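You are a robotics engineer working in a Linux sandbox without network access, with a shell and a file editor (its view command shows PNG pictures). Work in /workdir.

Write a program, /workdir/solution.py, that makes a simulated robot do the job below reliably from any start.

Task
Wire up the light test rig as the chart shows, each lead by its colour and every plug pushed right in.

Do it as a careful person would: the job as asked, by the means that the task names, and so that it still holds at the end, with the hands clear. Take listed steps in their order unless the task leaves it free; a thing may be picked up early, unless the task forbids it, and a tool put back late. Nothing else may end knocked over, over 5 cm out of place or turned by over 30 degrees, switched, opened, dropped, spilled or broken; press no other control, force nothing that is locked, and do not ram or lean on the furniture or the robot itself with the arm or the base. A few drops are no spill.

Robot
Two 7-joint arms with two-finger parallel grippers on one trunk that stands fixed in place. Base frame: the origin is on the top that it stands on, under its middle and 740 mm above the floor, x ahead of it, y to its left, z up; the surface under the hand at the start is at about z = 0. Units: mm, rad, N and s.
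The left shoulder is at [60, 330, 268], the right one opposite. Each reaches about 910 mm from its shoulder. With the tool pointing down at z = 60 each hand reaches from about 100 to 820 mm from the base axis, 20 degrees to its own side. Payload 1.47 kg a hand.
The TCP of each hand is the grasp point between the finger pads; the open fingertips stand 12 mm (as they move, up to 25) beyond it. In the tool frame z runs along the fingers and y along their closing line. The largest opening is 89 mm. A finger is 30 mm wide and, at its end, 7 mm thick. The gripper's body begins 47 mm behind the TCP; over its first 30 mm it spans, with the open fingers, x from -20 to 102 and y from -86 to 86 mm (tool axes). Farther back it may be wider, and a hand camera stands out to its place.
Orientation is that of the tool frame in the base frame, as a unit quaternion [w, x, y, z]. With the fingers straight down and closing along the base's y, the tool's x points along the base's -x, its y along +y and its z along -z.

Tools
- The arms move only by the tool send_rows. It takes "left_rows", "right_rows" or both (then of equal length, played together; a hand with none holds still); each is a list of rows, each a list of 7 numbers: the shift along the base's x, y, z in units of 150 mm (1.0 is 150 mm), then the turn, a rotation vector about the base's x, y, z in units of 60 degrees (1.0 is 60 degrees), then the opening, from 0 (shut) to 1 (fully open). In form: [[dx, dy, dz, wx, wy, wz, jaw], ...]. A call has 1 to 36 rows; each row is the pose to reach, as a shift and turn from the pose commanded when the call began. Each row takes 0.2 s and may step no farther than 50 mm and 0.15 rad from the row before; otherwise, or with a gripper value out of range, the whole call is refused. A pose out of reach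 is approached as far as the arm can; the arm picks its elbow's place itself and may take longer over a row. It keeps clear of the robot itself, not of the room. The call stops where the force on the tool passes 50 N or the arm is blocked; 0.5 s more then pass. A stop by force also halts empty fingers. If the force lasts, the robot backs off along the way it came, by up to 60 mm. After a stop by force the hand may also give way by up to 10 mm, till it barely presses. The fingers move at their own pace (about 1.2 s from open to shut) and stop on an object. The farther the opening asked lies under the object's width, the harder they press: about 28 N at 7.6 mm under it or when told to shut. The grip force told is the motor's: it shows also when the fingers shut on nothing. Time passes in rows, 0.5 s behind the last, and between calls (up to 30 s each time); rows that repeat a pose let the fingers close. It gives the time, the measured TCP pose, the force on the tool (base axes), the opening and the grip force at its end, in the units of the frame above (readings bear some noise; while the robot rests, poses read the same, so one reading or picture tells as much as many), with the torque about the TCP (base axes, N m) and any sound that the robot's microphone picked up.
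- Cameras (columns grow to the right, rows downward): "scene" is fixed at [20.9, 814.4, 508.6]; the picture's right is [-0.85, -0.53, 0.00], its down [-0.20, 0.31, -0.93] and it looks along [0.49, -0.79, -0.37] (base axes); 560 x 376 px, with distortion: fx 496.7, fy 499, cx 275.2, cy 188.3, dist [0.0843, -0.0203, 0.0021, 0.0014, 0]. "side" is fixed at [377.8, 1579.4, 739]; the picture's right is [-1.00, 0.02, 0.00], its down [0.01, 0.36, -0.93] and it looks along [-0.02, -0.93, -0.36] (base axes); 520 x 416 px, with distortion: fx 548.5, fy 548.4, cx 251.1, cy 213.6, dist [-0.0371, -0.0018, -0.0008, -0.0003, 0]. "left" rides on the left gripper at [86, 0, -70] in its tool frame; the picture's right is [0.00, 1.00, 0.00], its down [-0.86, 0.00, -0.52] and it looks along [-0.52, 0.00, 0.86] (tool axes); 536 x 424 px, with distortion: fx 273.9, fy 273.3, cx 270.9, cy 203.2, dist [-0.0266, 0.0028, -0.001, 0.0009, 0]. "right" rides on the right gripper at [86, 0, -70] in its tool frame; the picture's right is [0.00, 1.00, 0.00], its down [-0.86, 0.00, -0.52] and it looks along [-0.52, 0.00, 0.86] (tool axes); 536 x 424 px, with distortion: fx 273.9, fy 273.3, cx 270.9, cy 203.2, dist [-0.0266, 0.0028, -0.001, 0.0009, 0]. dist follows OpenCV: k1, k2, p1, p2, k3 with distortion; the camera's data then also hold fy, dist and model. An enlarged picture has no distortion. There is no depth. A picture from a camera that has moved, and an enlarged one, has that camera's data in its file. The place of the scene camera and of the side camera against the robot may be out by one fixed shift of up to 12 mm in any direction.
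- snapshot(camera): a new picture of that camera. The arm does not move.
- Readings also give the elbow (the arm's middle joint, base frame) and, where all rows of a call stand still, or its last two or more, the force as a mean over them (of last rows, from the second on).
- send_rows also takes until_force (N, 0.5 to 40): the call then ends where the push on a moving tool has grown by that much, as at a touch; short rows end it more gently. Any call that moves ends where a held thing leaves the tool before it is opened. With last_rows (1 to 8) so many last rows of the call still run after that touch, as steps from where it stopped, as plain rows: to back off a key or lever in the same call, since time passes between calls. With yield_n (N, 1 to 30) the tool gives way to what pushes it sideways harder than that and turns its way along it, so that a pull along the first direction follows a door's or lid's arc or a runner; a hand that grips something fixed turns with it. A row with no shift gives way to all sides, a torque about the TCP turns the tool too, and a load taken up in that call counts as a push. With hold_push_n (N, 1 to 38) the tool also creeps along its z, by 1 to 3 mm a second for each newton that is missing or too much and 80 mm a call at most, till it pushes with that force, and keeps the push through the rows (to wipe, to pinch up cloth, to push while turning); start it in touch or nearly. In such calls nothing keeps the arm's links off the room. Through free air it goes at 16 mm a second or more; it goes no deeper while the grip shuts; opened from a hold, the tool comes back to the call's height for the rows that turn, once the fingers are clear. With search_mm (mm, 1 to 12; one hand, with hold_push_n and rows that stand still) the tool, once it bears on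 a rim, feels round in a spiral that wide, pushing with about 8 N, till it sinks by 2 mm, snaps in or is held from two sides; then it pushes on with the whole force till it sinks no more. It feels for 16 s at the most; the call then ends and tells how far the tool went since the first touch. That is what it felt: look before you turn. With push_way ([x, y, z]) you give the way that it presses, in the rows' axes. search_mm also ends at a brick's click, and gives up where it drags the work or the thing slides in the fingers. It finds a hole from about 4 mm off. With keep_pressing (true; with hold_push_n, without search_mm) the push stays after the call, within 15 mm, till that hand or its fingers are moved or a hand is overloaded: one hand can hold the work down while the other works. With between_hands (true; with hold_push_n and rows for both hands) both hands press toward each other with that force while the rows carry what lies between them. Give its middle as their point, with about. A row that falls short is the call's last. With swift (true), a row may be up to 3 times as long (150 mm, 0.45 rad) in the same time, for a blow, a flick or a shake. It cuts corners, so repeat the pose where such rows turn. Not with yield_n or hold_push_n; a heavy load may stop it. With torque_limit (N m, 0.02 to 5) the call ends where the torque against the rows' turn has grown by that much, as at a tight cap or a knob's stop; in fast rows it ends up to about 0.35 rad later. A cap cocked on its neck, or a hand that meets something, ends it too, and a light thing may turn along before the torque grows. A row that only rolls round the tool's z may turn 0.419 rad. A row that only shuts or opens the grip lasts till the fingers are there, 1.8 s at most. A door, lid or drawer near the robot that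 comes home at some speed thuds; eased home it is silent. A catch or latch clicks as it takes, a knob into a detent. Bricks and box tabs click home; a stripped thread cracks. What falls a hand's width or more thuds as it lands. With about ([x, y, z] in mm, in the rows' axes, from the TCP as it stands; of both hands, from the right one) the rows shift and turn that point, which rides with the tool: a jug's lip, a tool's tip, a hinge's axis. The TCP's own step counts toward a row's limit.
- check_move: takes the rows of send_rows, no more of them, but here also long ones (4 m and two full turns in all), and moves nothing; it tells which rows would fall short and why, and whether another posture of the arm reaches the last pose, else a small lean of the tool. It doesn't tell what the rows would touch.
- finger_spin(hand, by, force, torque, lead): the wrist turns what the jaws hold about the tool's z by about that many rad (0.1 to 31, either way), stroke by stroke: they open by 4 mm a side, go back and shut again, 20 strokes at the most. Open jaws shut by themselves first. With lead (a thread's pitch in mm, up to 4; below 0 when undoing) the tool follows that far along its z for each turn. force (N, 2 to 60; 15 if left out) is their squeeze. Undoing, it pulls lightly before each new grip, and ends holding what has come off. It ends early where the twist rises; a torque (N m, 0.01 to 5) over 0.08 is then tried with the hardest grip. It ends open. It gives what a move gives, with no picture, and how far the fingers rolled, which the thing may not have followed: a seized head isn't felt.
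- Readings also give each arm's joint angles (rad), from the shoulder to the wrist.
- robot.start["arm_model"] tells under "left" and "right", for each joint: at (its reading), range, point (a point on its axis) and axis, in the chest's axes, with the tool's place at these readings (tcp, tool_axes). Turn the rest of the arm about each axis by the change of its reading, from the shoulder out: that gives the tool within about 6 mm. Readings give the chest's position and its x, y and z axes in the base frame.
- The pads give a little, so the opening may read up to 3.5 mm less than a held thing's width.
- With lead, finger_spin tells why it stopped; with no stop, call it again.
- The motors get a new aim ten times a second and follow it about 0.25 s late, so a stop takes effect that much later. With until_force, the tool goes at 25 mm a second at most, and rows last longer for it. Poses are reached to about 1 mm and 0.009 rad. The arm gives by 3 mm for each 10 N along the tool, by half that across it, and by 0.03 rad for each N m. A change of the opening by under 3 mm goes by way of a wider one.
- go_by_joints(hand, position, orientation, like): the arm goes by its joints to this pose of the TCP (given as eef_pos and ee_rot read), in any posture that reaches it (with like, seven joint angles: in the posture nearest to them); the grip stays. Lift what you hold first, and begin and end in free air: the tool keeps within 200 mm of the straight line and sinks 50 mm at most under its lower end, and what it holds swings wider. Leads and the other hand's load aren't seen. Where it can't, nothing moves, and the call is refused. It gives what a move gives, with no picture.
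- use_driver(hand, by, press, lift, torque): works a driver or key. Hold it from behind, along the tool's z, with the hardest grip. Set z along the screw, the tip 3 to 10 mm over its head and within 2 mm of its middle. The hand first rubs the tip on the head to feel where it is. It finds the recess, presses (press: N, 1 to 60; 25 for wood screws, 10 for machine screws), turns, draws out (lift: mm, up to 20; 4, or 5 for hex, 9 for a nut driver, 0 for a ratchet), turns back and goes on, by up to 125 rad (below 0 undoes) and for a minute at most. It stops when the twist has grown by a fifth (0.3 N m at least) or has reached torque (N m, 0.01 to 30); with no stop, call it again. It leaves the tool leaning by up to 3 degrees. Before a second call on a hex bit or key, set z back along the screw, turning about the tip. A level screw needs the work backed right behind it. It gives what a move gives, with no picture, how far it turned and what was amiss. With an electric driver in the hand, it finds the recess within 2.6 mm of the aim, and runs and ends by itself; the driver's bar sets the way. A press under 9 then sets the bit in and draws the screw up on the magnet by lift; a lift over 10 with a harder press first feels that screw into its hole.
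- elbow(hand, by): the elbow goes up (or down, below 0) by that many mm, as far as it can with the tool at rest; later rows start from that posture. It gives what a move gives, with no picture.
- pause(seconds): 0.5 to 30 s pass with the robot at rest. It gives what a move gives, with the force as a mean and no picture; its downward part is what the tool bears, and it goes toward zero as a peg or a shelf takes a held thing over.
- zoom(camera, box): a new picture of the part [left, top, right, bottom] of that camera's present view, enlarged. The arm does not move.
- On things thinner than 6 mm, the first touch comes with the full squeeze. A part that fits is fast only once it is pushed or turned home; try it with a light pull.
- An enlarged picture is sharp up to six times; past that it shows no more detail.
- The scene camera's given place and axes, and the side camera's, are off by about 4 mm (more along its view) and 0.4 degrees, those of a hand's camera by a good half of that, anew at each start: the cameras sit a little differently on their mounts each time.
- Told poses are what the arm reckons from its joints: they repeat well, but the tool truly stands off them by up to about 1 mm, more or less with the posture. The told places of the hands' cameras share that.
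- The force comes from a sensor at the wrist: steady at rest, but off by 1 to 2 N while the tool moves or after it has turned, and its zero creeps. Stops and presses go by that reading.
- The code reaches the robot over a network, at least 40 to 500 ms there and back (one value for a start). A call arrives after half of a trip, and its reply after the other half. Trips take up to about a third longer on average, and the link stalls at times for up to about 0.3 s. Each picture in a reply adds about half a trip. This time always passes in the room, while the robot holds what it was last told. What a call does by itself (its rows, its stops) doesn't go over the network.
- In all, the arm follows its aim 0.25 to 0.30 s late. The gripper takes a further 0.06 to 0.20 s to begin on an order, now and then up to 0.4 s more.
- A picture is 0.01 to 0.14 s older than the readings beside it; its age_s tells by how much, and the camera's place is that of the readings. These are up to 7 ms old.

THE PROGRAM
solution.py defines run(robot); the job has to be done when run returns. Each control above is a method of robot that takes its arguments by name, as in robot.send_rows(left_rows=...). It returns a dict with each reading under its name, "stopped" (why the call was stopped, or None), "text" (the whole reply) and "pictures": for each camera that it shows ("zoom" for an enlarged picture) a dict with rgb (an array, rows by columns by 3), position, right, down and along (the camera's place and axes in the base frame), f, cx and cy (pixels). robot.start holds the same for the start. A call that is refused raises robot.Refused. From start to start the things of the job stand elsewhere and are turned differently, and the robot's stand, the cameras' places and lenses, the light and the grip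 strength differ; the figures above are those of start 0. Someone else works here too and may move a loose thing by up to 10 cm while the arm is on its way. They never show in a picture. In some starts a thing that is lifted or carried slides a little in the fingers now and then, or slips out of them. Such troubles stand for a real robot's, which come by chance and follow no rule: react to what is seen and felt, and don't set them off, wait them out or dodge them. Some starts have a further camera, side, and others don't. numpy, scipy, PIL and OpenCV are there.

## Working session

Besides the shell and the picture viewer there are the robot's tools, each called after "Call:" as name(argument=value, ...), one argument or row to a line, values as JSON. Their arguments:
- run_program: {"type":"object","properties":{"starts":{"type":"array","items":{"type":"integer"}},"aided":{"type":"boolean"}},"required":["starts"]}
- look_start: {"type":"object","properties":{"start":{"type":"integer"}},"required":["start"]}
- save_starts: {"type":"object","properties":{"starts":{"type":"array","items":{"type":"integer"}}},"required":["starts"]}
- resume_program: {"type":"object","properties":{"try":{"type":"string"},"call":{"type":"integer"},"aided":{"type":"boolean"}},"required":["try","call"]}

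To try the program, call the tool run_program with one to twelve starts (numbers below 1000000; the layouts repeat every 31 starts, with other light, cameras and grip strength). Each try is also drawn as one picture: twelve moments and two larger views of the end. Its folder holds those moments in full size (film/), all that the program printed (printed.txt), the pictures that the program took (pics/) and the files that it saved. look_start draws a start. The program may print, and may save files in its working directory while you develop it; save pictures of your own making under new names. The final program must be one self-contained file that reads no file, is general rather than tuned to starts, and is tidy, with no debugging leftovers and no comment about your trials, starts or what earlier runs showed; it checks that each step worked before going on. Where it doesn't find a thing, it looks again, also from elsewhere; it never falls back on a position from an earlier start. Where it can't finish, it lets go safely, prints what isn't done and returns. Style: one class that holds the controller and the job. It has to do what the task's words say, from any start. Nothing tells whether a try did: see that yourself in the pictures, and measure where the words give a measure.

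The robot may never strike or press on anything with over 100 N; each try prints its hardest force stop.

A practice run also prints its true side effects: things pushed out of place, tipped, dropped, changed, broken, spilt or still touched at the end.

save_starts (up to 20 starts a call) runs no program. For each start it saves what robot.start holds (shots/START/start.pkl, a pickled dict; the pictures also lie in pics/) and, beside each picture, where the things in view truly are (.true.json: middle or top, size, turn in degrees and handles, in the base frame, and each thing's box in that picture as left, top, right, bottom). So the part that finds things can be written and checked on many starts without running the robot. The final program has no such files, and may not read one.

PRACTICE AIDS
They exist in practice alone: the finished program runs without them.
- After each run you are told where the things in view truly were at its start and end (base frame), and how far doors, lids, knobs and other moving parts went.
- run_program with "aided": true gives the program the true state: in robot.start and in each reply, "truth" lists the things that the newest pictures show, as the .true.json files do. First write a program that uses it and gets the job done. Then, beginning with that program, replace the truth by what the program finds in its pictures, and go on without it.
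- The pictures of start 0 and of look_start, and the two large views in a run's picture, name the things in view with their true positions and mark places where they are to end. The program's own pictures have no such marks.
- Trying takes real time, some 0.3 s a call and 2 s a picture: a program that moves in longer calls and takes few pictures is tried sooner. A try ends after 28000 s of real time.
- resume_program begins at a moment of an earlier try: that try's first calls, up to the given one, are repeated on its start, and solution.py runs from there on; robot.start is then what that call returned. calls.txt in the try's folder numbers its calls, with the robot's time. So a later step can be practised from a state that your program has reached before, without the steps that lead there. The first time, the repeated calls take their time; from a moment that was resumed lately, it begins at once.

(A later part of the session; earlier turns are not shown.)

```bash
cd /workdir && cat dev/p4.py dev/hooks.py
```

```text
    # ------------------------------------------------------------------ planning

    @staticmethod
    def pin_way(tilt):
        """Where the pin of a plug that was pinched with this tilt points, in the tool frame."""
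        return np.array([-np.cos(np.radians(tilt)), 0.0, np.sin(np.radians(tilt))])

    def holding(self, hold, centre, yaw, roll):
        """The pose that puts the middle of the held barrel at centre, level."""
        pose = np.r_[centre, yaw, hold.tilt, roll]
        return self.shifted(pose, -self.frame(pose)[1] @ hold.offset)

    def pinch(self, plug, roll):
        """The pose and the hold for pinching a lying plug as deeply as the bench lets the fingertips go."""
        tilt, lean = max(TILT - abs(roll) / 2, 0), np.radians(abs(roll))
        lowest = (TIP_BEYOND_GRIP + 0.2 * tilt) * np.cos(lean) + (PINCH_OPEN / 2 + 6.5) * np.sin(lean)
        shallower = (lowest + 0.8 - BARREL_RADIUS) / np.cos(lean)
        hold = Item(offset=BARREL_BEYOND_GRIP * self.pin_way(tilt) + [0, 0, shallower], tilt=tilt)
        return Item(pose=self.holding(hold, plug.point, plug.yaw, roll), hold=hold)

    def crowding(self, bench, pose, inner, outer):
        """How much of any lead (mm2) is where the fingertips come down and close."""
        stubs = [self.grid(socket.point, -self.face.inward, np.arange(0, 50, 2), self.face.along, np.arange(-9, 10, 2))
                 for socket in self.wiring if socket.seated]
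        points = np.vstack([*bench.covered.values(), np.reshape(stubs, (-1, 3))]) - pose[:3]
        along, across = abs(points @ self.heading(pose[3])), abs(points @ self.heading(pose[3] + 90))
        return 4 * np.count_nonzero((along < 17) & (across > inner) & (across < outer))

    def lies_free(self, bench, plug):
        return self.crowding(bench, self.pinch(plug, 0).pose, 12, PINCH_OPEN / 2 + 8) < 20

    def tether(self, colour, *ends):
        """A test that a pose takes a lead no farther from its plugged-in end than the given places do."""
        anchors = [socket.point for socket in self.wiring if socket.colour == colour and socket.seated]
        return lambda pose: all(np.linalg.norm(pose[:3] - anchor) < max(280, 20 + max(np.linalg.norm(end - anchor) for end in ends))
                                for anchor in anchors)

    def before_socket(self, hold, socket, standoff, roll):
        """The pose that holds the plug's pin a standoff in front of a socket."""
        centre = socket.point - (BARREL_HALF + PIN_LENGTH[socket.colour] + standoff) * self.face.inward
        return self.holding(hold, centre, self.face.yaw, roll)

    def route_to_socket(self, hand, hold, socket, after=None):
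        """A way to lift a pinched plug and bring it to where the camera sees its socket past the fingers."""
        start = self.pose(hand) if after is None else after.end
        for roll, side in itertools.product(SOCKET_ROLLS, (1, -1)):
            near, home = (self.before_socket(hold, socket, standoff, roll) for standoff in (6, -PIN_LENGTH[socket.colour]))
            above = self.shifted(near, 32 * UP - 8 * self.face.inward)
            aside = self.shifted(above, 47 * side * np.copysign(1, (start[:3] - socket.point) @ self.face.along) * self.face.along)
            path = self.fits(home, PINCH_OPEN) and self.route(hand, [aside], 14, after, [self.drawn_back(start, 55)],
                                                              self.tether(socket.colour, start[:3], socket.point))
            if path and self.route(hand, [above, near, home], PINCH_OPEN, path, direct=True):
                path.cost += abs(roll) / 2
                return path
        return None

    def plans(self, hand, plug, socket):
        """The ways for a hand to pinch a plug and bring it to a socket, the most upright pinch first."""
        for roll in ROLLS:
            pinch, fetch = self.pinch(plug, roll), None
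            for fetch in self.descents(hand, [self.drawn_back(pinch.pose, HOVER), pinch.pose], PINCH_OPEN):
                carry = self.route_to_socket(hand, pinch.hold, socket, fetch)
                if carry:
                    yield Item(hand=hand, plug=plug, socket=socket, fetch=fetch,
                               cost=fetch.cost / 3 + carry.cost + 2 * abs(roll))
            if fetch:
                return

    def plan_plugging(self, plugs, sockets):
        """The cheapest way for either hand to bring one of a lead's plugs to one of its sockets, or None.
        The outer socket goes first, as only one hand may reach it, and the lead's ends had better not cross."""
        def cost(plan):
            plug_side = (plan.plug.point - np.mean([plug.point for plug in plugs], axis=0)) @ self.heading(plan.plug.yaw + 90)
            socket_side = (plan.socket.point - np.mean([socket.point for socket in sockets], axis=0)) @ self.face.along
            return plan.cost - 0.15 * abs(plan.socket.point[1]) + 15 * (plug_side * socket_side < 0)

        plans = [next(self.plans(hand, plug, socket), None)
                 for hand, plug, socket in itertools.product(HANDS, plugs, sockets) if plug.free]
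        return min(filter(None, plans), key=cost, default=None)

    def setbacks_at(self, plug):
        return sum(colour == plug.colour and np.linalg.norm(point - plug.point) < 20 for colour, point in self.attempts)

    def covers(self, colour, plug):
        """How likely a lead's loop, once both its ends are in, is to lie across a loose plug of another lead."""
        ends = [socket.point - 40 * self.face.inward for socket in self.wiring if socket.colour == colour]
        apex = np.mean(ends, axis=0) - (LOOP_REACH - 40) * self.face.inward
        distance = np.linalg.norm((np.linspace(ends, apex, 20) - plug.point)[..., :2], axis=-1).min()
        return (colour != plug.colour) * np.exp(-(distance / (30 - 0.15 * self.depth(plug.point))) ** 2)

    def leads(self, bench):
        """The colour, loose plugs and free sockets of each unfinished lead, in the order of the work:
        a lead that is begun, then those whose plugs the others would cover."""
        leads = []
        for colour in COLOURS:
            sockets = [socket for socket in self.wiring if socket.colour == colour and not socket.seated]
            plugs = sorted((plug for plug in bench.plugs if plug.colour == colour),
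                           key=lambda plug: 0.1 * self.setbacks_at(plug) - plug.score)[:len(sockets)]
            for plug in plugs:
                plug.free = self.lies_free(bench, plug) and self.setbacks_at(plug) % 4 < 2
            if sockets:
                leads.append(Item(colour=colour, plugs=plugs, sockets=sockets))

        def risk(order):
            return sum(self.covers(first.colour, plug) + 10 * (len(first.sockets) > len(later.sockets))
                       for first, later in itertools.combinations(order, 2) for plug in later.plugs)

        return min(itertools.permutations(leads[::-1]), key=risk)

    # ------------------------------------------------------------------ plugging in

    def lower_onto(self, hand, pose):
        """Bring the open fingers down to a pose, gently at the end. Gives how far above it they were stopped."""
        self.follow(hand, self.route(hand, [self.drawn_back(pose, 18)], self.opening[hand], direct=True))
        self.nudge(hand, pose, pace=4, until_force=5)
        return self.pose(hand)[2] - pose[2]

    def shut(self, hand):
        self.set_opening(hand, 0.0)
        return self.state[hand + "_gripper_width"]

    def see_plug(self, hand, plug):
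        """Look again at the plug under the hand, which may have been moved meanwhile. Gives it and its surroundings."""
        view = self.look(hand, plug.point, 45)
        patch = self.find_leads(view, plug.point - 60, (120, 120))
        self.note("hover", *[(p.colour, p.point[:2], p.yaw, p.score) for p in patch.plugs])
        for seen in patch.plugs:
            if seen.colour == plug.colour and np.linalg.norm(seen.point - plug.point) < 14 and abs(self.wrap(seen.yaw - plug.yaw)) < 25:
                return self.refine_plug(view, seen), patch
        raise self.Setback(f"the {plug.colour} plug is not where it was seen")

    def pick(self, hand, plug, fetch):
        """Pinch the plug at which the path ends. Gives the hold."""
        self.opening[hand] = PINCH_OPEN
        self.follow(hand, fetch, legs=-1)
        plug, patch = self.see_plug(hand, plug)
        pinches = [self.pinch(plug, roll) for roll in sorted(ROLLS, key=lambda roll: abs(roll - fetch.end[5]))]
        pinch = next((pinch for pinch in pinches if self.fits(pinch.pose, PINCH_OPEN)), None)
        if pinch is None or not self.lies_free(patch, plug):
            self.attempts.append((plug.colour, plug.point))
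            raise self.Setback(f"no room for the fingers beside the {plug.colour} plug")
        if self.lower_onto(hand, pinch.pose) > 3:
            raise self.Setback(f"the fingers met something beside the {plug.colour} plug")
        if abs(pinch.pose[5]) > 6:
            self.set_opening(hand, 17.0)
            self.nudge(hand, self.drawn_back(pinch.pose, -3.5), pace=1, until_force=4)
        if not 12 < self.shut(hand) < 15.2:
            raise self.Setback(f"the fingers did not close on the {plug.colour} plug alone")
        offset = (plug.point - self.pose(hand)[:3]) @ self.tool(hand)[1]
        return Item(offset=offset * [1, 0, 1], tilt=self.pose(hand)[4])

    def settle(self, hand, pose):
        """Go to a nearby pose and take out what the arm falls short of it."""
        aim = pose
        for _ in range(3):
            stop = self.nudge(hand, aim, pace=12)
            if stop:
                raise self.Setback(stop)
            error = pose[:3] - self.pose(hand)[:3]
            if np.linalg.norm(np.cross(error, self.face.inward)) < 0.5:
                return
            aim = self.shifted(aim, 0.9 * error)

    def check_hold(self, hand, hold):
        """The hold as it is now, or None if the plug has slid too far to be pushed in."""
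        if self.state[hand + "_gripper_width"] < 10:
            raise self.Setback("the plug slipped out of the fingers")
        hold = self.see_hold(hand, hold)
        proud = hold.offset @ self.pin_way(hold.tilt)
        return hold if hold.found > 0.3 and 3.5 < proud < 13 and -6 < hold.tilt < 18 else None

    def push(self, hand, **options):
        """Press toward the rig. Gives whether a plug was heard to snap in and stay."""
        self.send(hand, [self.pose_of(*self.aim[hand])] * 4, hold_push_n=PUSH_FORCE, push_way=self.face.inward.tolist(), **options)
        heard = self.state["text"].partition("heard:")[2].partition("\n")[0]
        return heard.rfind("snap") > heard.rfind("pop")

    def insert(self, hand, hold, socket):
        """Line the held plug up with its socket and push it in. Gives whether its pin went into the hole."""
        roll = self.pose(hand)[5]
        for shift in (np.zeros(3), 20 * UP - 20 * self.face.inward):
            if shift.any():
                self.nudge(hand, self.shifted(self.pose(hand), shift))
            point, found = self.see_socket(hand, socket)
            if found > 0.35:
                socket.point = point
                break
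        for _ in range(3):
            hold = self.check_hold(hand, hold)
            if hold is None or not self.fits(self.before_socket(hold, socket, -PIN_LENGTH[socket.colour], roll), 14):
                return False
            near = self.before_socket(hold, socket, 3, roll)
            if self.pose(hand)[2] > near[2] + 15:
                self.nudge(hand, self.shifted(near, 15 * UP - 5 * self.face.inward))
            self.settle(hand, near)
            snapped = self.push(hand, search_mm=4)
            gone = (self.pose(hand)[:3] - near[:3]) @ self.face.inward - 3
            self.note("pushed", snapped, gone, self.pose(hand) - near)
            if snapped or gone > 7:
                return True
            self.nudge(hand, self.shifted(near, -6 * self.face.inward), pace=6)
        return False

    def secure(self, hand, socket, roll):
        """With the open fingers over a socket, see that its plug sits flush, and press it home if not."""
        hold = Item(offset=(BARREL_BEYOND_GRIP + 1) * self.pin_way(TILT) - [0, 0, 3], tilt=TILT)
        for _ in range(4):
            self.nudge(hand, self.over_socket(socket, roll))
            gap = self.see_gap(hand, socket)
            socket.seated = gap is not None and gap < 1.0
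            if gap is None or socket.seated:
                return
            pose = self.before_socket(hold, socket, gap - PIN_LENGTH[socket.colour], roll)
            if self.lower_onto(hand, pose) < 3 and self.shut(hand) > 10:
                self.push(hand, search_mm=1)
            self.set_opening(hand, PINCH_OPEN)
            self.nudge(hand, self.drawn_back(self.pose(hand), 20))

    def over_socket(self, socket, roll):
        """The pose from which the camera sees a plugged-in plug clear of the fingers."""
        return self.drawn_back(np.r_[socket.point - 28 * self.face.inward, self.face.yaw, TILT, roll], 40)

    def plug_in(self, plan, bench):
        hand, socket = plan.hand, plan.socket
        self.note("plan", hand, plan.plug.colour, plan.plug.point, plan.fetch.end, socket.number, plan.cost)
        self.attempts.append((plan.plug.colour, plan.plug.point))
        hold = self.pick(hand, plan.plug, plan.fetch)
        self.follow(hand, self.route_to_socket(hand, hold, socket))
        roll = self.pose(hand)[5]
        if not self.insert(hand, hold, socket):
            self.lay_down(hand, bench, plan.plug, BARREL_BEYOND_GRIP, 0)
            return
        self.set_opening(hand, PINCH_OPEN)
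        self.secure(hand, socket, roll)

    # ------------------------------------------------------------------ laying a plug in the clear

    def lengths_along(self, cable, origin):
        """How far along a cable each of its points is from an origin; the way may skip short hidden pieces."""
        tree = cKDTree(np.vstack([origin, cable])[:, :2])
        return dijkstra(tree.sparse_distance_matrix(tree, 18).tocsr(), indices=0)[1:]

    def grips(self, bench, plug):
        """Poses for pinching a plug or else its cable, nearest first, each with the length of lead to the plug."""
        if plug.free:
            yield from ((self.pinch(plug, roll).pose, BARREL_BEYOND_GRIP) for roll in ROLLS)
        cable = bench.covered[plug.colour]
        for other in bench.plugs:
            cable = cable[np.linalg.norm(cable - other.point, axis=1) > 20]
        lengths = 25 + self.lengths_along(cable, plug.point - 25 * self.heading(plug.yaw))
        for length in np.arange(48 + 8 * self.setbacks_at(plug), 300, 8):
            piece = cable[abs(lengths - length) < 10]
            if len(piece) < 8:
                continue
            _, extents, ways = np.linalg.svd(piece - piece.mean(axis=0))
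            for turn in (0, 180):
                pose = np.r_[piece.mean(axis=0)[:2], TIP_BEYOND_GRIP - 1, self.yaw_of(ways[0]) + turn, 0, 0]
                if extents[0] < 9 * len(piece) ** 0.5 and self.crowding(bench, pose, 10, 17) < 30:
                    yield pose, length

    def route_to_clearing(self, hand, bench, plug, length, bearing, yaw, after=None):
        """A way to lift a lead, held a length from its plug, and lay it so that the plug trails onto a free spot
        with a given yaw. The bearing is the plug's direction from the hand, relative to the hand's yaw."""
        start = self.pose(hand) if after is None else after.end
        spots = self.grid(self.face.point, -self.face.inward, np.arange(90, 300, 15), self.face.along, np.arange(-390, 391, 15))
        spots = spots[self.on_open_bench(spots + 70 * self.face.along) & self.on_open_bench(spots - 150 * self.face.along) & (spots[..., 0] > 170)]
        clutter = np.vstack([points for colour, points in bench.covered.items() if colour != plug.colour])
        room = np.minimum(cKDTree(clutter).query(spots)[0], 55)
        options = [Item(point=spot, score=8 * free - np.linalg.norm(spot - start[:3]) - 2 * max(abs(spot[1]) - 180, 0))
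                   for spot, free in zip(spots, room)]
        allowed = self.tether(plug.colour, start[:3])
        for spot in self.distinct([option for option in options if allowed(option.point + 40 * UP)], 35)[:10]:
            end = np.r_[spot.point - length * self.heading(yaw) + 10 * UP, yaw - bearing, start[4], 0]
            top = np.r_[spot.point - min(length, 30) * self.heading(yaw) + (length / 2 + 55) * UP, end[3:]]
            path = self.on_open_bench(end[:3]) and self.route(hand, [top, end], PINCH_OPEN, after, [self.drawn_back(start, 45)], allowed)
            if path:
                return path
        return None

    def lay_down(self, hand, bench, plug, length, bearing):
        """Lay the held lead's plug on a free spot, pointing at the rig if the hand can turn that far."""
        paths = (self.route_to_clearing(hand, bench, plug, length, bearing, self.face.yaw + turn) for turn in LAYING_TURNS)
        path = next(filter(None, paths), None)
        self.follow(hand, path, pace=30, legs=-1)
        self.lower_onto(hand, path.end)
        self.set_opening(hand, PINCH_OPEN)

    def clear(self, bench, plug):
        """Lay a plug in the clear. Gives whether there was a way to."""
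        ways = ((hand, length, self.yaw_of(plug.point - pose[:3]) - pose[3] if length > BARREL_HALF else 0, fetch)
                for pose, length in self.grips(bench, plug) for hand in HANDS
                for fetch in itertools.islice(self.descents(hand, [self.drawn_back(pose, HOVER), pose], PINCH_OPEN), 1))
        for turn, (hand, length, bearing, fetch) in itertools.product(LAYING_TURNS, itertools.islice(ways, 20)):
            if self.route_to_clearing(hand, bench, plug, length, bearing, self.face.yaw + turn, fetch):
                self.note("clear", hand, plug.colour, plug.point, fetch.end, length, turn)
                self.attempts.append((plug.colour, plug.point))
                (self.pinch_cable if length > BARREL_HALF else self.pick)(hand, plug, fetch)
                self.lay_down(hand, bench, plug, length, bearing)
                return True
        return False

    def hidden_end(self, bench, lead):
        """Where a lead's cable leads away from its known end, as a stand-in for a plug that is not seen."""
        ends = [plug.point for plug in lead.plugs] + [socket.point - 45 * self.face.inward for socket in self.wiring
                                                      if socket.colour == lead.colour and socket.seated]
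        cable = bench.covered[lead.colour]
        if len(ends) != 1 or not len(cable):
            return []
        lengths = np.nan_to_num(self.lengths_along(cable, ends[0]), posinf=0)
        end, before = cable[lengths.argmax()], cable[np.argmin(abs(lengths - lengths.max() + 25))]
        return [Item(colour=lead.colour, point=end, yaw=self.yaw_of(end - before), free=False)]

    def pinch_cable(self, hand, plug, fetch):
        """Pinch a plug's cable where the path ends."""
        pose, self.opening[hand] = fetch.end, 20.0
        self.follow(hand, fetch, legs=-1)
        patch = self.find_leads(self.look(hand, pose[:3], 40), pose[:3] - 40, (80, 80))
        cable, across = patch.covered[plug.colour] - pose[:3], self.heading(pose[3] + 90)
        offsets = (cable @ across)[(abs(cable @ self.heading(pose[3])) < 14) & (abs(cable @ across) < 11)]
        if len(offsets) < 8:
            raise self.Setback(f"the {plug.colour} lead is not where it was seen")
        if self.lower_onto(hand, self.shifted(pose, offsets.mean() * across)) > 4 or not 1 < self.shut(hand) < 9:
            raise self.Setback(f"the fingers did not close on the {plug.colour} lead")

    # ------------------------------------------------------------------ the job

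    def inspect(self, sockets):
        """Look closely at these sockets again and note which hold their plug right in."""
        for socket in sockets:
            for hand, roll in itertools.product(HANDS[::1 if socket.point[1] > 0 else -1], SOCKET_ROLLS):
                self.park(HANDS[1 - HANDS.index(hand)])
                goals = [self.over_socket(socket, roll), self.drawn_back(self.over_socket(socket, roll), -40)]
                path = self.pose(hand)[2] < 480 and self.route(hand, goals, PINCH_OPEN)
                if not path:
                    self.park(hand)
                    path = next(self.descents(hand, goals, PINCH_OPEN), None)
                if path:
                    self.opening[hand] = PINCH_OPEN
                    self.follow(hand, path, legs=-1)
                    self.secure(hand, socket, roll)
                    break

    def let_go(self):
        """Set down whatever a hand still holds and take both hands clear."""
        for hand in sorted(HANDS, key=lambda hand: self.pose(hand)[2]):
            if self.opening[hand] == 0:
                pose = self.pose(hand)
                if self.state[hand + "_gripper_width"] > 1 and pose[2] > 50:
                    self.nudge(hand, self.shifted(pose, (15 - pose[2]) * UP - 25 * self.face.inward), until_force=6)
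                self.set_opening(hand, PINCH_OPEN)
            self.park(hand)

    def step(self):
        """Do the next thing that the job needs. Gives whether it is finished."""
        if not self.wiring:
            for hand in HANDS:
                self.calibrate(hand)
            self.find_face()
            self.find_sockets()
            self.read_chart()
            return False
        if all(socket.seated for socket in self.wiring):
            self.inspect(self.wiring)
            return all(socket.seated for socket in self.wiring)
        bench = self.survey_bench(0.45 * (self.idle % 3))
        for lead in self.leads(bench):
            plan = self.plan_plugging(lead.plugs, lead.sockets)
            if plan:
                self.plug_in(plan, bench)
            ends = lead.plugs + (self.hidden_end(bench, lead) if self.idle > 2 else [])
            if plan or any(self.clear(bench, plug) for plug in ends):
                self.idle = 0
                return False
        self.idle += 1
        self.note("idle", self.idle)
        if self.idle == 1:
            self.inspect([socket for socket in self.wiring if not socket.seated])
        return self.idle > 5

    def work(self):
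        for _ in range(40):
            try:
                self.let_go()
                if self.step():
                    break
            except (self.Setback, self.robot.Refused) as setback:
                print(f"Trying again: {setback}.")
                self.note("SETBACK", setback)
        self.let_go()
        for socket in self.wiring:
            if not socket.seated:
                print(f"Not done: the {socket.colour} plug is not in socket {socket.number} from the left.")

    def note(self, *what):
        pass


import json as _json, time as _time, sys as _sys
np.set_printoptions(precision=2, suppress=True, linewidth=200)
def _fmt(x):
    if isinstance(x, (tuple, list)): return '(' + ' '.join(_fmt(v) for v in x) + ')'
    if isinstance(x, np.ndarray): return '[' + ' '.join(f'{v:.1f}' if abs(v) > 0.2 else f'{v:.2f}' for v in x.ravel()) + ']'
    if isinstance(x, (float, np.floating)): return f'{x:.2f}'
    return str(x)
class Spy:
    def __init__(s, robot):
        s._r = robot; s.start = robot.start; s.Refused = robot.Refused; s.n = 0; s.job = None
        s.log = open('log.txt', 'w'); s.meta = open('meta.jsonl', 'w'); s.t0 = _time.time(); s.truth = None; s.seen = set()
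    def say(s, *a): print(*a, file=s.log, flush=True)
    def __getattr__(s, name):
        def call(**kw):
            names = []; f = _sys._getframe(1)
            while f and f.f_code.co_name != 'work':
                if f.f_code.co_name not in ('send', 'move', 'follow', 'step', 'look', 'nudge', 'go', 'plug_in', '<genexpr>'): names.append(f.f_code.co_name)
                f = f.f_back
            who = '<'.join(names[:3])
            r = getattr(s._r, name)(**kw); s.n += 1
            if name in ('zoom', 'snapshot'):
                p = list(r['pictures'].values())[0]; cam = kw['camera']
                cv2.imwrite(f'v{s.n:03d}.png', p['rgb'][..., ::-1]); s.pic = s.n
                m = {k: (v.tolist() if isinstance(v, np.ndarray) else v) for k, v in p.items() if k != 'rgb'}
                m.update(n=s.n, cam=cam, who=who, truth=r.get('truth'), lens=s.job.lens_shift[cam].tolist(), state={k: v for k, v in s.job.state.items() if k.startswith(('left_', 'right_'))})
                print(_json.dumps(m), file=s.meta, flush=True)
                near = [(t['name'], t['centre'], t['yaw'], t['tilt']) for t in r.get('truth') or [] if t['name'].endswith(' plug') and np.linalg.norm(np.array(t['centre'][:2]) - s.job.pose(cam)[:2]) < 32]
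                s.say(f'#{s.n} {name} {cam} {who}', near or '')
            elif 'clock' in r:
                h = kw.get('hand') or ('left' if 'left_rows' in kw else 'right')
                ax = Rotation.from_quat(np.roll(r[h + '_ee_rot'], -1)).as_matrix()
                extra = [l[:110] for l in r['text'].split('chest axes')[1].split('\n')[1:] if l not in s.seen]; s.seen.update(l for l in extra if 'so far' in l)
                s.say(f"#{s.n} t={r['clock']:.1f} ({_time.time()-s.t0:.0f}) {h} {who} n={len(kw.get(h+'_rows', []))} {_fmt(WiringJob.pose_of(np.array(r[h+'_eef_pos']), ax))} F{_fmt(np.array(r[h+'_force']))} w{r[h+'_gripper_width']} q{_fmt(np.round(r[h+'_joint angles'],1)) if name != 'send_rows' or len(kw[h+'_rows']) > 5 else ''} {extra or ''}")
            else: s.say(f'#{s.n}', name, r['text'], [k for k in r])
            return r
        return call
class DevJob(WiringJob):
    def note(self, *what): self.robot.say('   *', *[_fmt(w) for w in what])
    def fit(self, view, image, model, spread, knee):
        best, found = super().fit(view, image, model, spread, knee)
        im = np.clip(np.exp(view.image) - 4, 0, 255); im = (255 * (im / 255) ** 0.75).astype(np.uint8)[..., ::-1].copy()
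        for line in model(best):
            for p in self.project(view, line): cv2.circle(im, tuple(int(x) for x in np.rint(p * 16)), 18, (255, 0, 255), -1, cv2.LINE_AA, 4)
        cv2.putText(im, f'{_fmt(best)} {found:.2f}', (5, 410), 0, 0.7, (0, 255, 255), 2)
        cv2.imwrite(f'f{self.robot.pic:03d}_{_sys._getframe(1).f_code.co_name}.jpg', im)
        return best, found
    def look(self, hand, points, margin=0.0):
        view = super().look(hand, points, margin)
        import pickle
        f = _sys._getframe(1)
        keep = {k: v for k, v in self.__dict__.items() if k not in ('robot', 'cameras', 'state')}
        pickle.dump((keep, {k: v for k, v in f.f_locals.items() if k in ('hand', 'hold', 'socket', 'plug', 'pose', 'corner', 'size', 'middle')}), open(f's{self.robot.pic:03d}.pkl', 'wb'))
        return view
    def step(self):
        if _time.time() - self.robot.t0 > LIMIT: self.note('TIME LIMIT'); return True
        return super().step()
LIMIT = 1500
def run(robot):
    spy = Spy(robot); spy.job = DevJob(spy); spy.job.work()
```

```bash
cd /workdir && ls runs/013_start1 | head -30; grep -n "gap" runs/013_start1/log.txt | head -40; echo; sed -n '/#215 /,/#260 /p' runs/013_start1/log.txt | cut -c1-260
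```

```text
calls.txt
f006_calibrate.jpg
f008_calibrate.jpg
f011_calibrate.jpg
f013_calibrate.jpg
f032_refine_plug.jpg
f037_see_socket.jpg
f038_see_hold.jpg
f046_see_gap.jpg
f053_refine_plug.jpg
f058_see_socket.jpg
f059_see_hold.jpg
f065_see_gap.jpg
f074_refine_plug.jpg
f079_see_socket.jpg
f080_see_hold.jpg
f088_see_gap.jpg
f095_refine_plug.jpg
f100_see_socket.jpg
f101_see_hold.jpg
f107_see_gap.jpg
f130_refine_plug.jpg
f135_see_socket.jpg
f136_see_hold.jpg
f142_see_gap.jpg
f149_refine_plug.jpg
f154_see_socket.jpg
f155_see_hold.jpg
f162_see_gap.jpg
f169_refine_plug.jpg
60:#46 zoom left see_gap<secure [('red plug', [440.0, 310.0, 43.0], -126.0, 87)]
61:   * gap 1 [0.15 0.9 0.6 0.12 -0.00 -0.00] 0.72
87:#65 zoom left see_gap<secure [('blue plug', [443.0, -290.0, 42.0], -98.0, 89)]
88:   * gap 9 [0.3 -1.2 0.5 -2.6 0.03 0.00] 0.64
118:#88 zoom left see_gap<secure [('blue plug', [443.0, -180.0, 42.0], -92.0, 89)]
119:   * gap 8 [0.14 -1.1 0.8 0.3 -0.00 0.01] 0.63
145:#107 zoom right see_gap<secure [('black plug', [443.0, -350.0, 42.0], 83.0, 89)]
146:   * gap 10 [1.0 -0.9 0.19 -2.4 0.03 0.01] 0.65
190:#142 zoom right see_gap<secure [('red plug', [440.0, 160.0, 43.0], 140.0, 87)]
191:   * gap 3 [-0.17 1.4 0.6 0.17 -0.01 0.01] 0.75
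218:#162 zoom right see_gap<secure [('black plug', [443.0, 40.0, 43.0], -85.0, 89)]
219:   * gap 5 [1.0 1.5 -0.03 -2.5 0.03 -0.00] 0.67
262:#193 zoom right see_gap<secure [('yellow plug', [440.0, 100.0, 43.0], 73.0, 87)]
263:   * gap 4 [-0.09 -1.2 0.05 0.4 -0.00 0.00] 0.77
305:#226 zoom right see_gap<secure [('yellow plug', [441.0, -60.0, 43.0], -89.0, 88)]
306:   * gap 6 [0.3 -1.4 0.7 -0.01 0.02 0.00] 0.75
312:#232 zoom left see_gap<secure<inspect [('red plug', [437.0, 309.0, 42.0], -89.0, 90)]
313:   * gap 1 [-0.11 0.8 0.4 2.9 -0.01 0.07] 0.67
321:#240 zoom left see_gap<secure<inspect [('red plug', [441.0, 310.0, 42.0], -90.0, 90)]
322:   * gap 1 [0.02 0.8 0.4 0.5 -0.01 0.00] 0.73
328:#246 zoom left see_gap<secure<inspect 
329:   * gap 3 [-0.06 1.3 -0.8 1.2 -0.01 -0.00] 0.57
336:#253 zoom left see_gap<secure<inspect 
337:   * gap 3 [0.03 1.5 -0.8 1.0 -0.01 0.02] 0.57
344:#260 zoom left see_gap<secure<inspect 
345:   * gap 3 [-0.5 1.4 -0.4 1.0 -0.00 0.02] 0.57
348:#263 zoom left see_gap<secure<inspect [('yellow plug', [440.0, 100.0, 43.0], 76.0, 88)]
349:   * gap 4 [-1.0 -1.2 -0.2 0.2 0.01 0.00] 0.76
352:#266 zoom left see_gap<secure<inspect [('black plug', [443.0, 40.0, 43.0], -85.0, 89)]
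353:   * gap 5 [0.4 1.2 -1.1 -2.3 0.00 0.00] 0.65
359:#272 zoom right see_gap<secure<inspect [('yellow plug', [441.0, -60.0, 43.0], -89.0, 88)]
360:   * gap 6 [0.6 -1.4 0.2 0.3 -0.01 0.00] 0.75
363:#275 zoom right see_gap<secure<inspect [('blue plug', [443.0, -180.0, 42.0], -91.0, 89)]
364:   * gap 8 [1.0 -1.0 1.2 -2.6 -0.01 0.01] 0.62
367:#278 zoom right see_gap<secure<inspect [('blue plug', [443.0, -290.0, 42.0], -94.0, 90)]
368:   * gap 9 [0.4 -1.2 1.8 -2.5 0.02 -0.00] 0.64
374:#284 zoom right see_gap<secure<inspect [('black plug', [443.0, -350.0, 42.0], 86.0, 90)]
375:   * gap 10 [-0.3 -1.6 0.8 -2.7 0.03 -0.01] 0.66

#215 t=348.0 (647) right lower_onto<pick n=3 [277.9 115.4 26.1 -5.9 5.9 -0.16] F[0.20 -0.10 -0.8] w25.6 q 
#216 t=349.6 (650) right lower_onto<pick n=5 [279.6 114.2 7.4 -5.9 5.9 -0.16] F[0.4 -0.3 -0.20] w25.6 q 
#217 t=350.8 (653) right set_opening<shut<pick n=1 [279.3 115.0 7.2 -5.9 6.0 -0.15] F[0.3 0.00 0.20] w13.6 q 
#218 t=353.4 (662) right  n=10 [407.4 -13.4 73.9 0.2 6.1 -0.01] F[-0.5 0.10 -0.3] w13.6 q[0.8 0.20 -0.10 2.3 -0.10 0.6 -2.3] 
#219 zoom right see_socket<insert [('yellow plug', [414.0, -14.0, 73.0], -90.0, 90)]
   * socket 6 [452.3 -60.2 42.0] [450.4 -58.3 45.3] 0.80
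#220 zoom right see_hold<check_hold<insert [('yellow plug', [415.0, -14.0, 73.0], -90.0, 90)]
   * hold [-7.1 -0.00 1.1] [-0.17 -0.4 -0.4 0.2] 0.74
#221 t=355.1 (669) right insert n=3 [411.8 -57.7 60.5 0.11 6.1 -0.01] F[0.10 0.10 -0.6] w13.6 q 
#222 t=356.1 (672) right settle<insert n=2 [417.2 -57.9 45.3 0.11 6.1 -0.01] F[0.20 0.3 -0.7] w13.6 q 
#223 t=359.8 (685) right push<insert n=4 [433.3 -60.1 43.6 0.6 4.0 -1.6] F[-0.8 0.4 0.5] w13.6 q ['heard: snap', 'stopped in row 4 (right hand): it sank and bears again, or is held from two sides; the commanded pose is now t']
   * pushed True 13.06 [16.1 -2.1 -1.9 0.4 -2.2 -1.6]
#224 t=361.0 (687) right set_opening n=1 [433.2 -60.1 43.5 0.6 3.9 -1.6] F[0.10 0.3 0.00] w25.6 q 
#225 t=362.2 (689) right secure n=3 [418.1 -58.5 85.2 -0.00 5.8 0.00] F[0.6 -0.20 0.10] w25.6 q 
#226 zoom right see_gap<secure [('yellow plug', [441.0, -60.0, 43.0], -89.0, 88)]
   * gap 6 [0.3 -1.4 0.7 -0.01 0.02 0.00] 0.75
#227 t=365.3 (695) right park<let_go n=11 [327.5 -110.6 549.2 0.12 0.3 0.3] F[-0.10 0.5 0.4] w25.6 q[0.7 -0.10 -0.00 1.1 -0.00 2.1 -2.5] 
#228 t=366.8 (697) right swing<park<let_go n=0 [288.7 -271.2 570.9 -8.4 -17.8 0.20] F[0.5 0.20 -0.10] w25.6 q[0.20 -0.10 -0.10 0.9 0.20 2.6 -2.8] 
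#229 t=373.8 (705) left swing<inspect n=0 [386.2 256.5 562.6 -34.4 -3.1 11.4] F[0.10 -0.5 -0.20] w25.6 q[-0.8 -0.20 0.9 1.1 -0.00 2.1 2.6] 
#230 t=376.6 (707) left inspect n=11 [418.4 309.4 84.6 0.5 5.8 -0.02] F[0.7 -0.6 0.00] w25.6 q[-0.9 -0.4 1.0 2.7 0.5 0.6 2.8] 
#231 t=377.4 (708) left secure<inspect n=1 [418.3 309.4 84.6 0.3 6.0 0.10] F[0.5 -0.3 -0.3] w25.6 q 
#232 zoom left see_gap<secure<inspect [('red plug', [437.0, 309.0, 42.0], -89.0, 90)]
   * gap 1 [-0.11 0.8 0.4 2.9 -0.01 0.07] 0.67
#233 t=378.5 (711) left lower_onto<secure<inspect n=1 [424.3 309.2 59.4 0.3 6.0 0.10] F[0.6 -0.20 0.3] w25.6 q 
#234 t=380.1 (713) left lower_onto<secure<inspect n=5 [426.4 308.6 41.7 0.3 6.0 -0.02] F[0.00 -0.4 -0.10] w25.6 q 
#235 t=381.5 (716) left set_opening<shut<secure n=1 [426.2 309.4 41.7 0.5 6.0 0.09] F[0.8 1.8 -0.6] w14.0 q 
#236 t=398.7 (773) left push<secure<inspect n=4 [430.4 309.9 41.6 0.4 4.2 1.0] F[-11.7 2.7 3.5] w13.6 q 
#237 t=400.7 (777) left set_opening<secure<inspect n=1 [430.6 309.9 41.7 0.4 4.1 0.9] F[0.10 -0.10 0.20] w25.2 q 
#238 t=401.7 (780) left secure<inspect n=2 [432.0 308.3 62.7 0.4 4.6 1.1] F[0.4 -0.4 -0.10] w25.2 q 
#239 t=402.8 (781) left secure<inspect n=2 [421.0 308.1 85.3 0.3 6.7 0.09] F[0.10 0.00 -0.10] w25.2 q 
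#240 zoom left see_gap<secure<inspect [('red plug', [441.0, 310.0, 42.0], -90.0, 90)]
   * gap 1 [0.02 0.8 0.4 0.5 -0.01 0.00] 0.73
#241 t=405.9 (787) left park<inspect n=11 [407.9 305.1 549.8 -35.0 1.1 0.3] F[-0.3 -0.10 -0.4] w25.2 q[-0.7 -0.10 0.6 1.1 0.10 2.1 2.5] 
#242 t=412.6 (794) left swing<park<inspect n=0 [288.6 271.8 571.6 8.5 -17.8 0.16] F[-0.10 0.20 0.00] w25.2 q[0.10 -0.10 0.00 0.9 0.20 2.6 -2.8] 
#243 t=413.9 (795) left swing<inspect n=0 [366.8 171.0 548.8 3.4 -0.00 0.00] F[-0.20 0.3 -0.10] w25.2 q[0.4 -0.10 0.00 1.1 0.00 2.1 -2.6] 
#244 t=416.7 (799) left inspect n=11 [417.8 158.3 84.5 0.5 5.7 0.09] F[-0.10 -1.1 0.00] w25.2 q[0.4 -0.10 0.00 2.6 -0.10 0.6 -2.6] 
#245 t=417.5 (800) left secure<inspect n=1 [418.4 158.7 84.9 0.5 6.0 -0.14] F[0.10 -0.3 -0.3] w25.2 q 
#246 zoom left see_gap<secure<inspect 
   * gap 3 [-0.06 1.3 -0.8 1.2 -0.01 -0.00] 0.57
#247 t=418.6 (803) left lower_onto<secure<inspect n=1 [426.7 158.2 59.7 0.5 6.0 -0.14] F[0.20 -0.8 0.00] w25.2 q 
#248 t=420.2 (804) left lower_onto<secure<inspect n=5 [427.8 158.6 41.9 0.5 6.0 -0.14] F[0.20 0.3 0.00] w25.2 q 
#249 t=421.6 (806) left set_opening<shut<secure n=1 [427.8 158.6 41.9 0.5 6.0 -0.14] F[-0.10 0.4 0.10] w0.0 q 
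#250 t=423.1 (807) left set_opening<secure<inspect n=1 [427.8 158.6 41.9 0.5 6.0 -0.14] F[0.00 0.4 -0.10] w24.8 q 
#251 t=423.9 (809) left secure<inspect n=1 [425.9 158.5 62.1 0.3 6.0 -0.13] F[-0.10 0.00 -0.10] w24.8 q 
#252 t=425.0 (810) left secure<inspect n=2 [418.0 158.8 84.6 0.3 6.0 -0.13] F[0.10 0.10 0.4] w24.8 q 
#253 zoom left see_gap<secure<inspect 
   * gap 3 [0.03 1.5 -0.8 1.0 -0.01 0.02] 0.57
#254 t=426.1 (813) left lower_onto<secure<inspect n=1 [426.8 158.3 59.9 0.5 6.0 -0.14] F[0.00 -0.10 0.10] w24.8 q 
#255 t=427.7 (815) left lower_onto<secure<inspect n=5 [427.9 158.6 42.2 0.5 6.0 -0.14] F[0.00 0.5 0.6] w24.8 q 
#256 t=429.1 (816) left set_opening<shut<secure n=1 [427.8 158.7 42.1 0.5 6.0 -0.14] F[-0.20 0.5 0.20] w0.0 q 
#257 t=430.5 (818) left set_opening<secure<inspect n=1 [427.8 158.7 42.0 0.5 6.0 -0.14] F[-0.10 0.4 0.20] w24.8 q 
#258 t=431.5 (819) left secure<inspect n=2 [425.3 158.8 61.6 0.5 6.0 -0.14] F[-0.10 0.4 0.20] w24.8 q 
#259 t=432.6 (820) left secure<inspect n=2 [418.0 158.3 84.7 0.3 6.0 -0.13] F[0.10 0.4 0.10] w24.8 q 
#260 zoom left see_gap<secure<inspect 
```

```bash
cd /workdir && ls runs/013_start1/*.png | head -80 | xargs -n1 basename | tr '\n' ' '; sed -n '/#194 /,/#214 /p' runs/013_start1/log.txt | cut -c1-300; cat tmp/mont.py; python3 tmp/mont.py tmp/a.png 3 1.0 runs/013_start1/f142_see_gap.jpg runs/013_start1/f246_see_gap.jpg runs/013_start1/f232_see_gap.jpg runs/013_start1/f266_see_gap.jpg runs/013_start1/f088_see_gap.jpg runs/013_start1/f275_see_gap.jpg
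```

```text
film.png v006.png v008.png v011.png v013.png v015.png v016.png v019.png v021.png v023.png v027.png v029.png v032.png v037.png v038.png v046.png v049.png v050.png v053.png v058.png v059.png v065.png v069.png v071.png v074.png v079.png v080.png v088.png v091.png v092.png v095.png v100.png v101.png v107.png v110.png v111.png v114.png v124.png v126.png v130.png v135.png v136.png v142.png v145.png v146.png v149.png v154.png v155.png v162.png v165.png v166.png v169.png v172.png v174.png v178.png v185.png v186.png v193.png v196.png v197.png v200.png v210.png v211.png v214.png v219.png v220.png v226.png v232.png v240.png v246.png v253.png v260.png v263.png v266.png v272.png v275.png v278.png v284.png #194 t=311.4 (555) right park<let_go n=12 [272.0 -57.3 549.2 0.2 0.2 0.2] F[-0.3 -1.1 -1.1] w25.6 q[0.20 -0.10 0.6 1.1 0.10 2.1 -2.3] 
#195 t=312.9 (557) right swing<park<let_go n=0 [288.7 -271.8 570.8 -8.6 -17.7 -0.06] F[-0.10 -0.10 -0.9] w25.6 q[-0.10 -0.10 0.20 0.9 0.20 2.6 -2.8] 
#196 zoom left survey_bench 
#197 zoom right survey_bench 
   * bench (yellow [341.0 118.0] -110.00 1.38) (black [430.5 169.5] -170.00 0.75) (black [435.0 100.0] -145.00 0.64) (yellow [411.0 97.0] 165.00 0.63) (black [446.5 -37.5] -130.00 0.62) (black [399.5 35.0] -40.00 0.56) (red [411.5 158.0] -165.00 0.55)
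   * clear left yellow [341.0 118.0 6.9] [370.0 193.0 4.5 62.6 0.00 0.00] 80 0
#198 t=316.8 (566) left swing<pinch_cable<clear n=0 [376.3 189.6 549.0 62.7 0.16 0.04] F[-0.7 0.00 -0.8] w25.6 q[0.3 -0.10 0.10 1.1 0.00 2.1 -1.6] 
#199 t=319.6 (569) left pinch_cable<clear n=11 [370.3 193.1 105.0 62.6 0.06 0.10] F[0.00 0.10 -0.4] w19.6 q[0.4 -0.3 0.00 2.7 -0.00 0.8 -1.6] 
#200 zoom left pinch_cable<clear 
#201 t=321.0 (575) left lower_onto<pinch_cable<clear n=3 [372.7 191.1 22.4 62.6 0.06 0.10] F[-0.6 0.00 -0.5] w19.6 q 
#202 t=322.9 (580) left lower_onto<pinch_cable<clear n=5 [372.6 191.6 5.6 62.6 0.10 -0.06] F[0.10 0.00 0.7] w19.6 q ['stopped in row 5 (left hand): the force on the tool changed by as much as was asked; the commanded pose now li']
#203 t=324.3 (584) left set_opening<shut<pinch_cable n=1 [372.6 191.6 5.5 62.6 0.10 -0.06] F[0.20 0.00 0.3] w3.6 q 
#204 t=328.3 (601) left lay_down<clear n=17 [256.4 151.2 95.2 173.9 0.3 0.13] F[1.5 0.7 -1.4] w3.6 q[0.3 -0.6 0.4 2.9 0.3 0.8 0.4] ['heard: pop']
#205 t=329.6 (606) left lower_onto<lay_down<clear n=3 [207.1 151.3 28.1 173.8 -0.3 -0.02] F[0.5 0.3 -0.10] w3.6 q 
#206 t=331.2 (613) left lower_onto<lay_down<clear n=5 [207.1 151.3 9.9 173.9 -0.3 -0.02] F[0.00 -0.3 0.7] w3.6 q 
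#207 t=332.4 (617) left set_opening<lay_down<clear n=1 [207.0 151.3 9.9 173.8 0.10 0.3] F[0.4 0.20 -0.3] w25.2 q 
#208 t=336.1 (626) left park<let_go n=15 [281.2 65.0 549.7 173.9 -0.01 0.11] F[-0.4 -0.20 -0.3] w25.6 q[0.3 -0.10 0.5 1.1 0.10 2.1 0.7] 
#209 t=340.8 (632) left swing<park<let_go n=0 [288.6 271.5 571.5 8.2 -18.1 0.15] F[0.3 -0.3 0.00] w25.6 q[0.20 -0.10 -0.10 0.9 0.10 2.6 -2.8] 
#210 zoom left survey_bench 
#211 zoom right survey_bench 
   * bench (yellow [283.0 115.0] -10.00 1.34) (red [184.5 126.0] -85.00 1.31) (yellow [409.0 94.5] -175.00 0.64) (black [400.5 35.0] -40.00 0.58) (yellow [245.0 121.0] 180.00 0.57) (yellow [278.5 165.0] 150.00 0.56)
   * plan right yellow [283.0 115.0 6.9] [276.0 116.2 7.5 -10.0 6.0 0.00] 6 15.00
#212 t=343.7 (639) right swing<pick n=0 [186.8 -7.8 548.5 -9.8 0.2 0.02] F[0.4 -0.8 -0.8] w25.6 q[1.1 -0.10 0.00 1.1 0.00 2.1 -1.8] 
#213 t=346.5 (643) right pick n=11 [266.1 118.5 107.5 -10.1 6.0 0.07] F[0.10 -0.3 -0.4] w25.6 q[1.1 0.20 0.10 2.1 -0.20 0.8 -1.7] 
#214 zoom right see_plug<pick [('yellow plug', [286.0, 114.0, 7.0], -96.0, 90)]
import sys, numpy as np
from PIL import Image, ImageDraw
def mont(files,cols,out,scale=1):
    ims=[Image.open(f).convert('RGB') if isinstance(f,str) else Image.fromarray(f) for f in files]
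    ims=[i.resize((int(i.width*scale),int(i.height*scale)),Image.LANCZOS) for i in ims]
    w=max(i.width for i in ims);h=max(i.height for i in ims)
    rows=(len(ims)+cols-1)//cols
    M=Image.new('RGB',(w*cols,h*rows))
    for k,i in enumerate(ims):
        M.paste(i,((k%cols)*w,(k//cols)*h))
        if isinstance(files[k],str): ImageDraw.Draw(M).text(((k%cols)*w+3,(k//cols)*h+3),files[k][-32:],fill=(255,0,255))
    M.save(out)
if __name__=='__main__':
    mont(sys.argv[4:],int(sys.argv[2]),sys.argv[1],float(sys.argv[3]))
```

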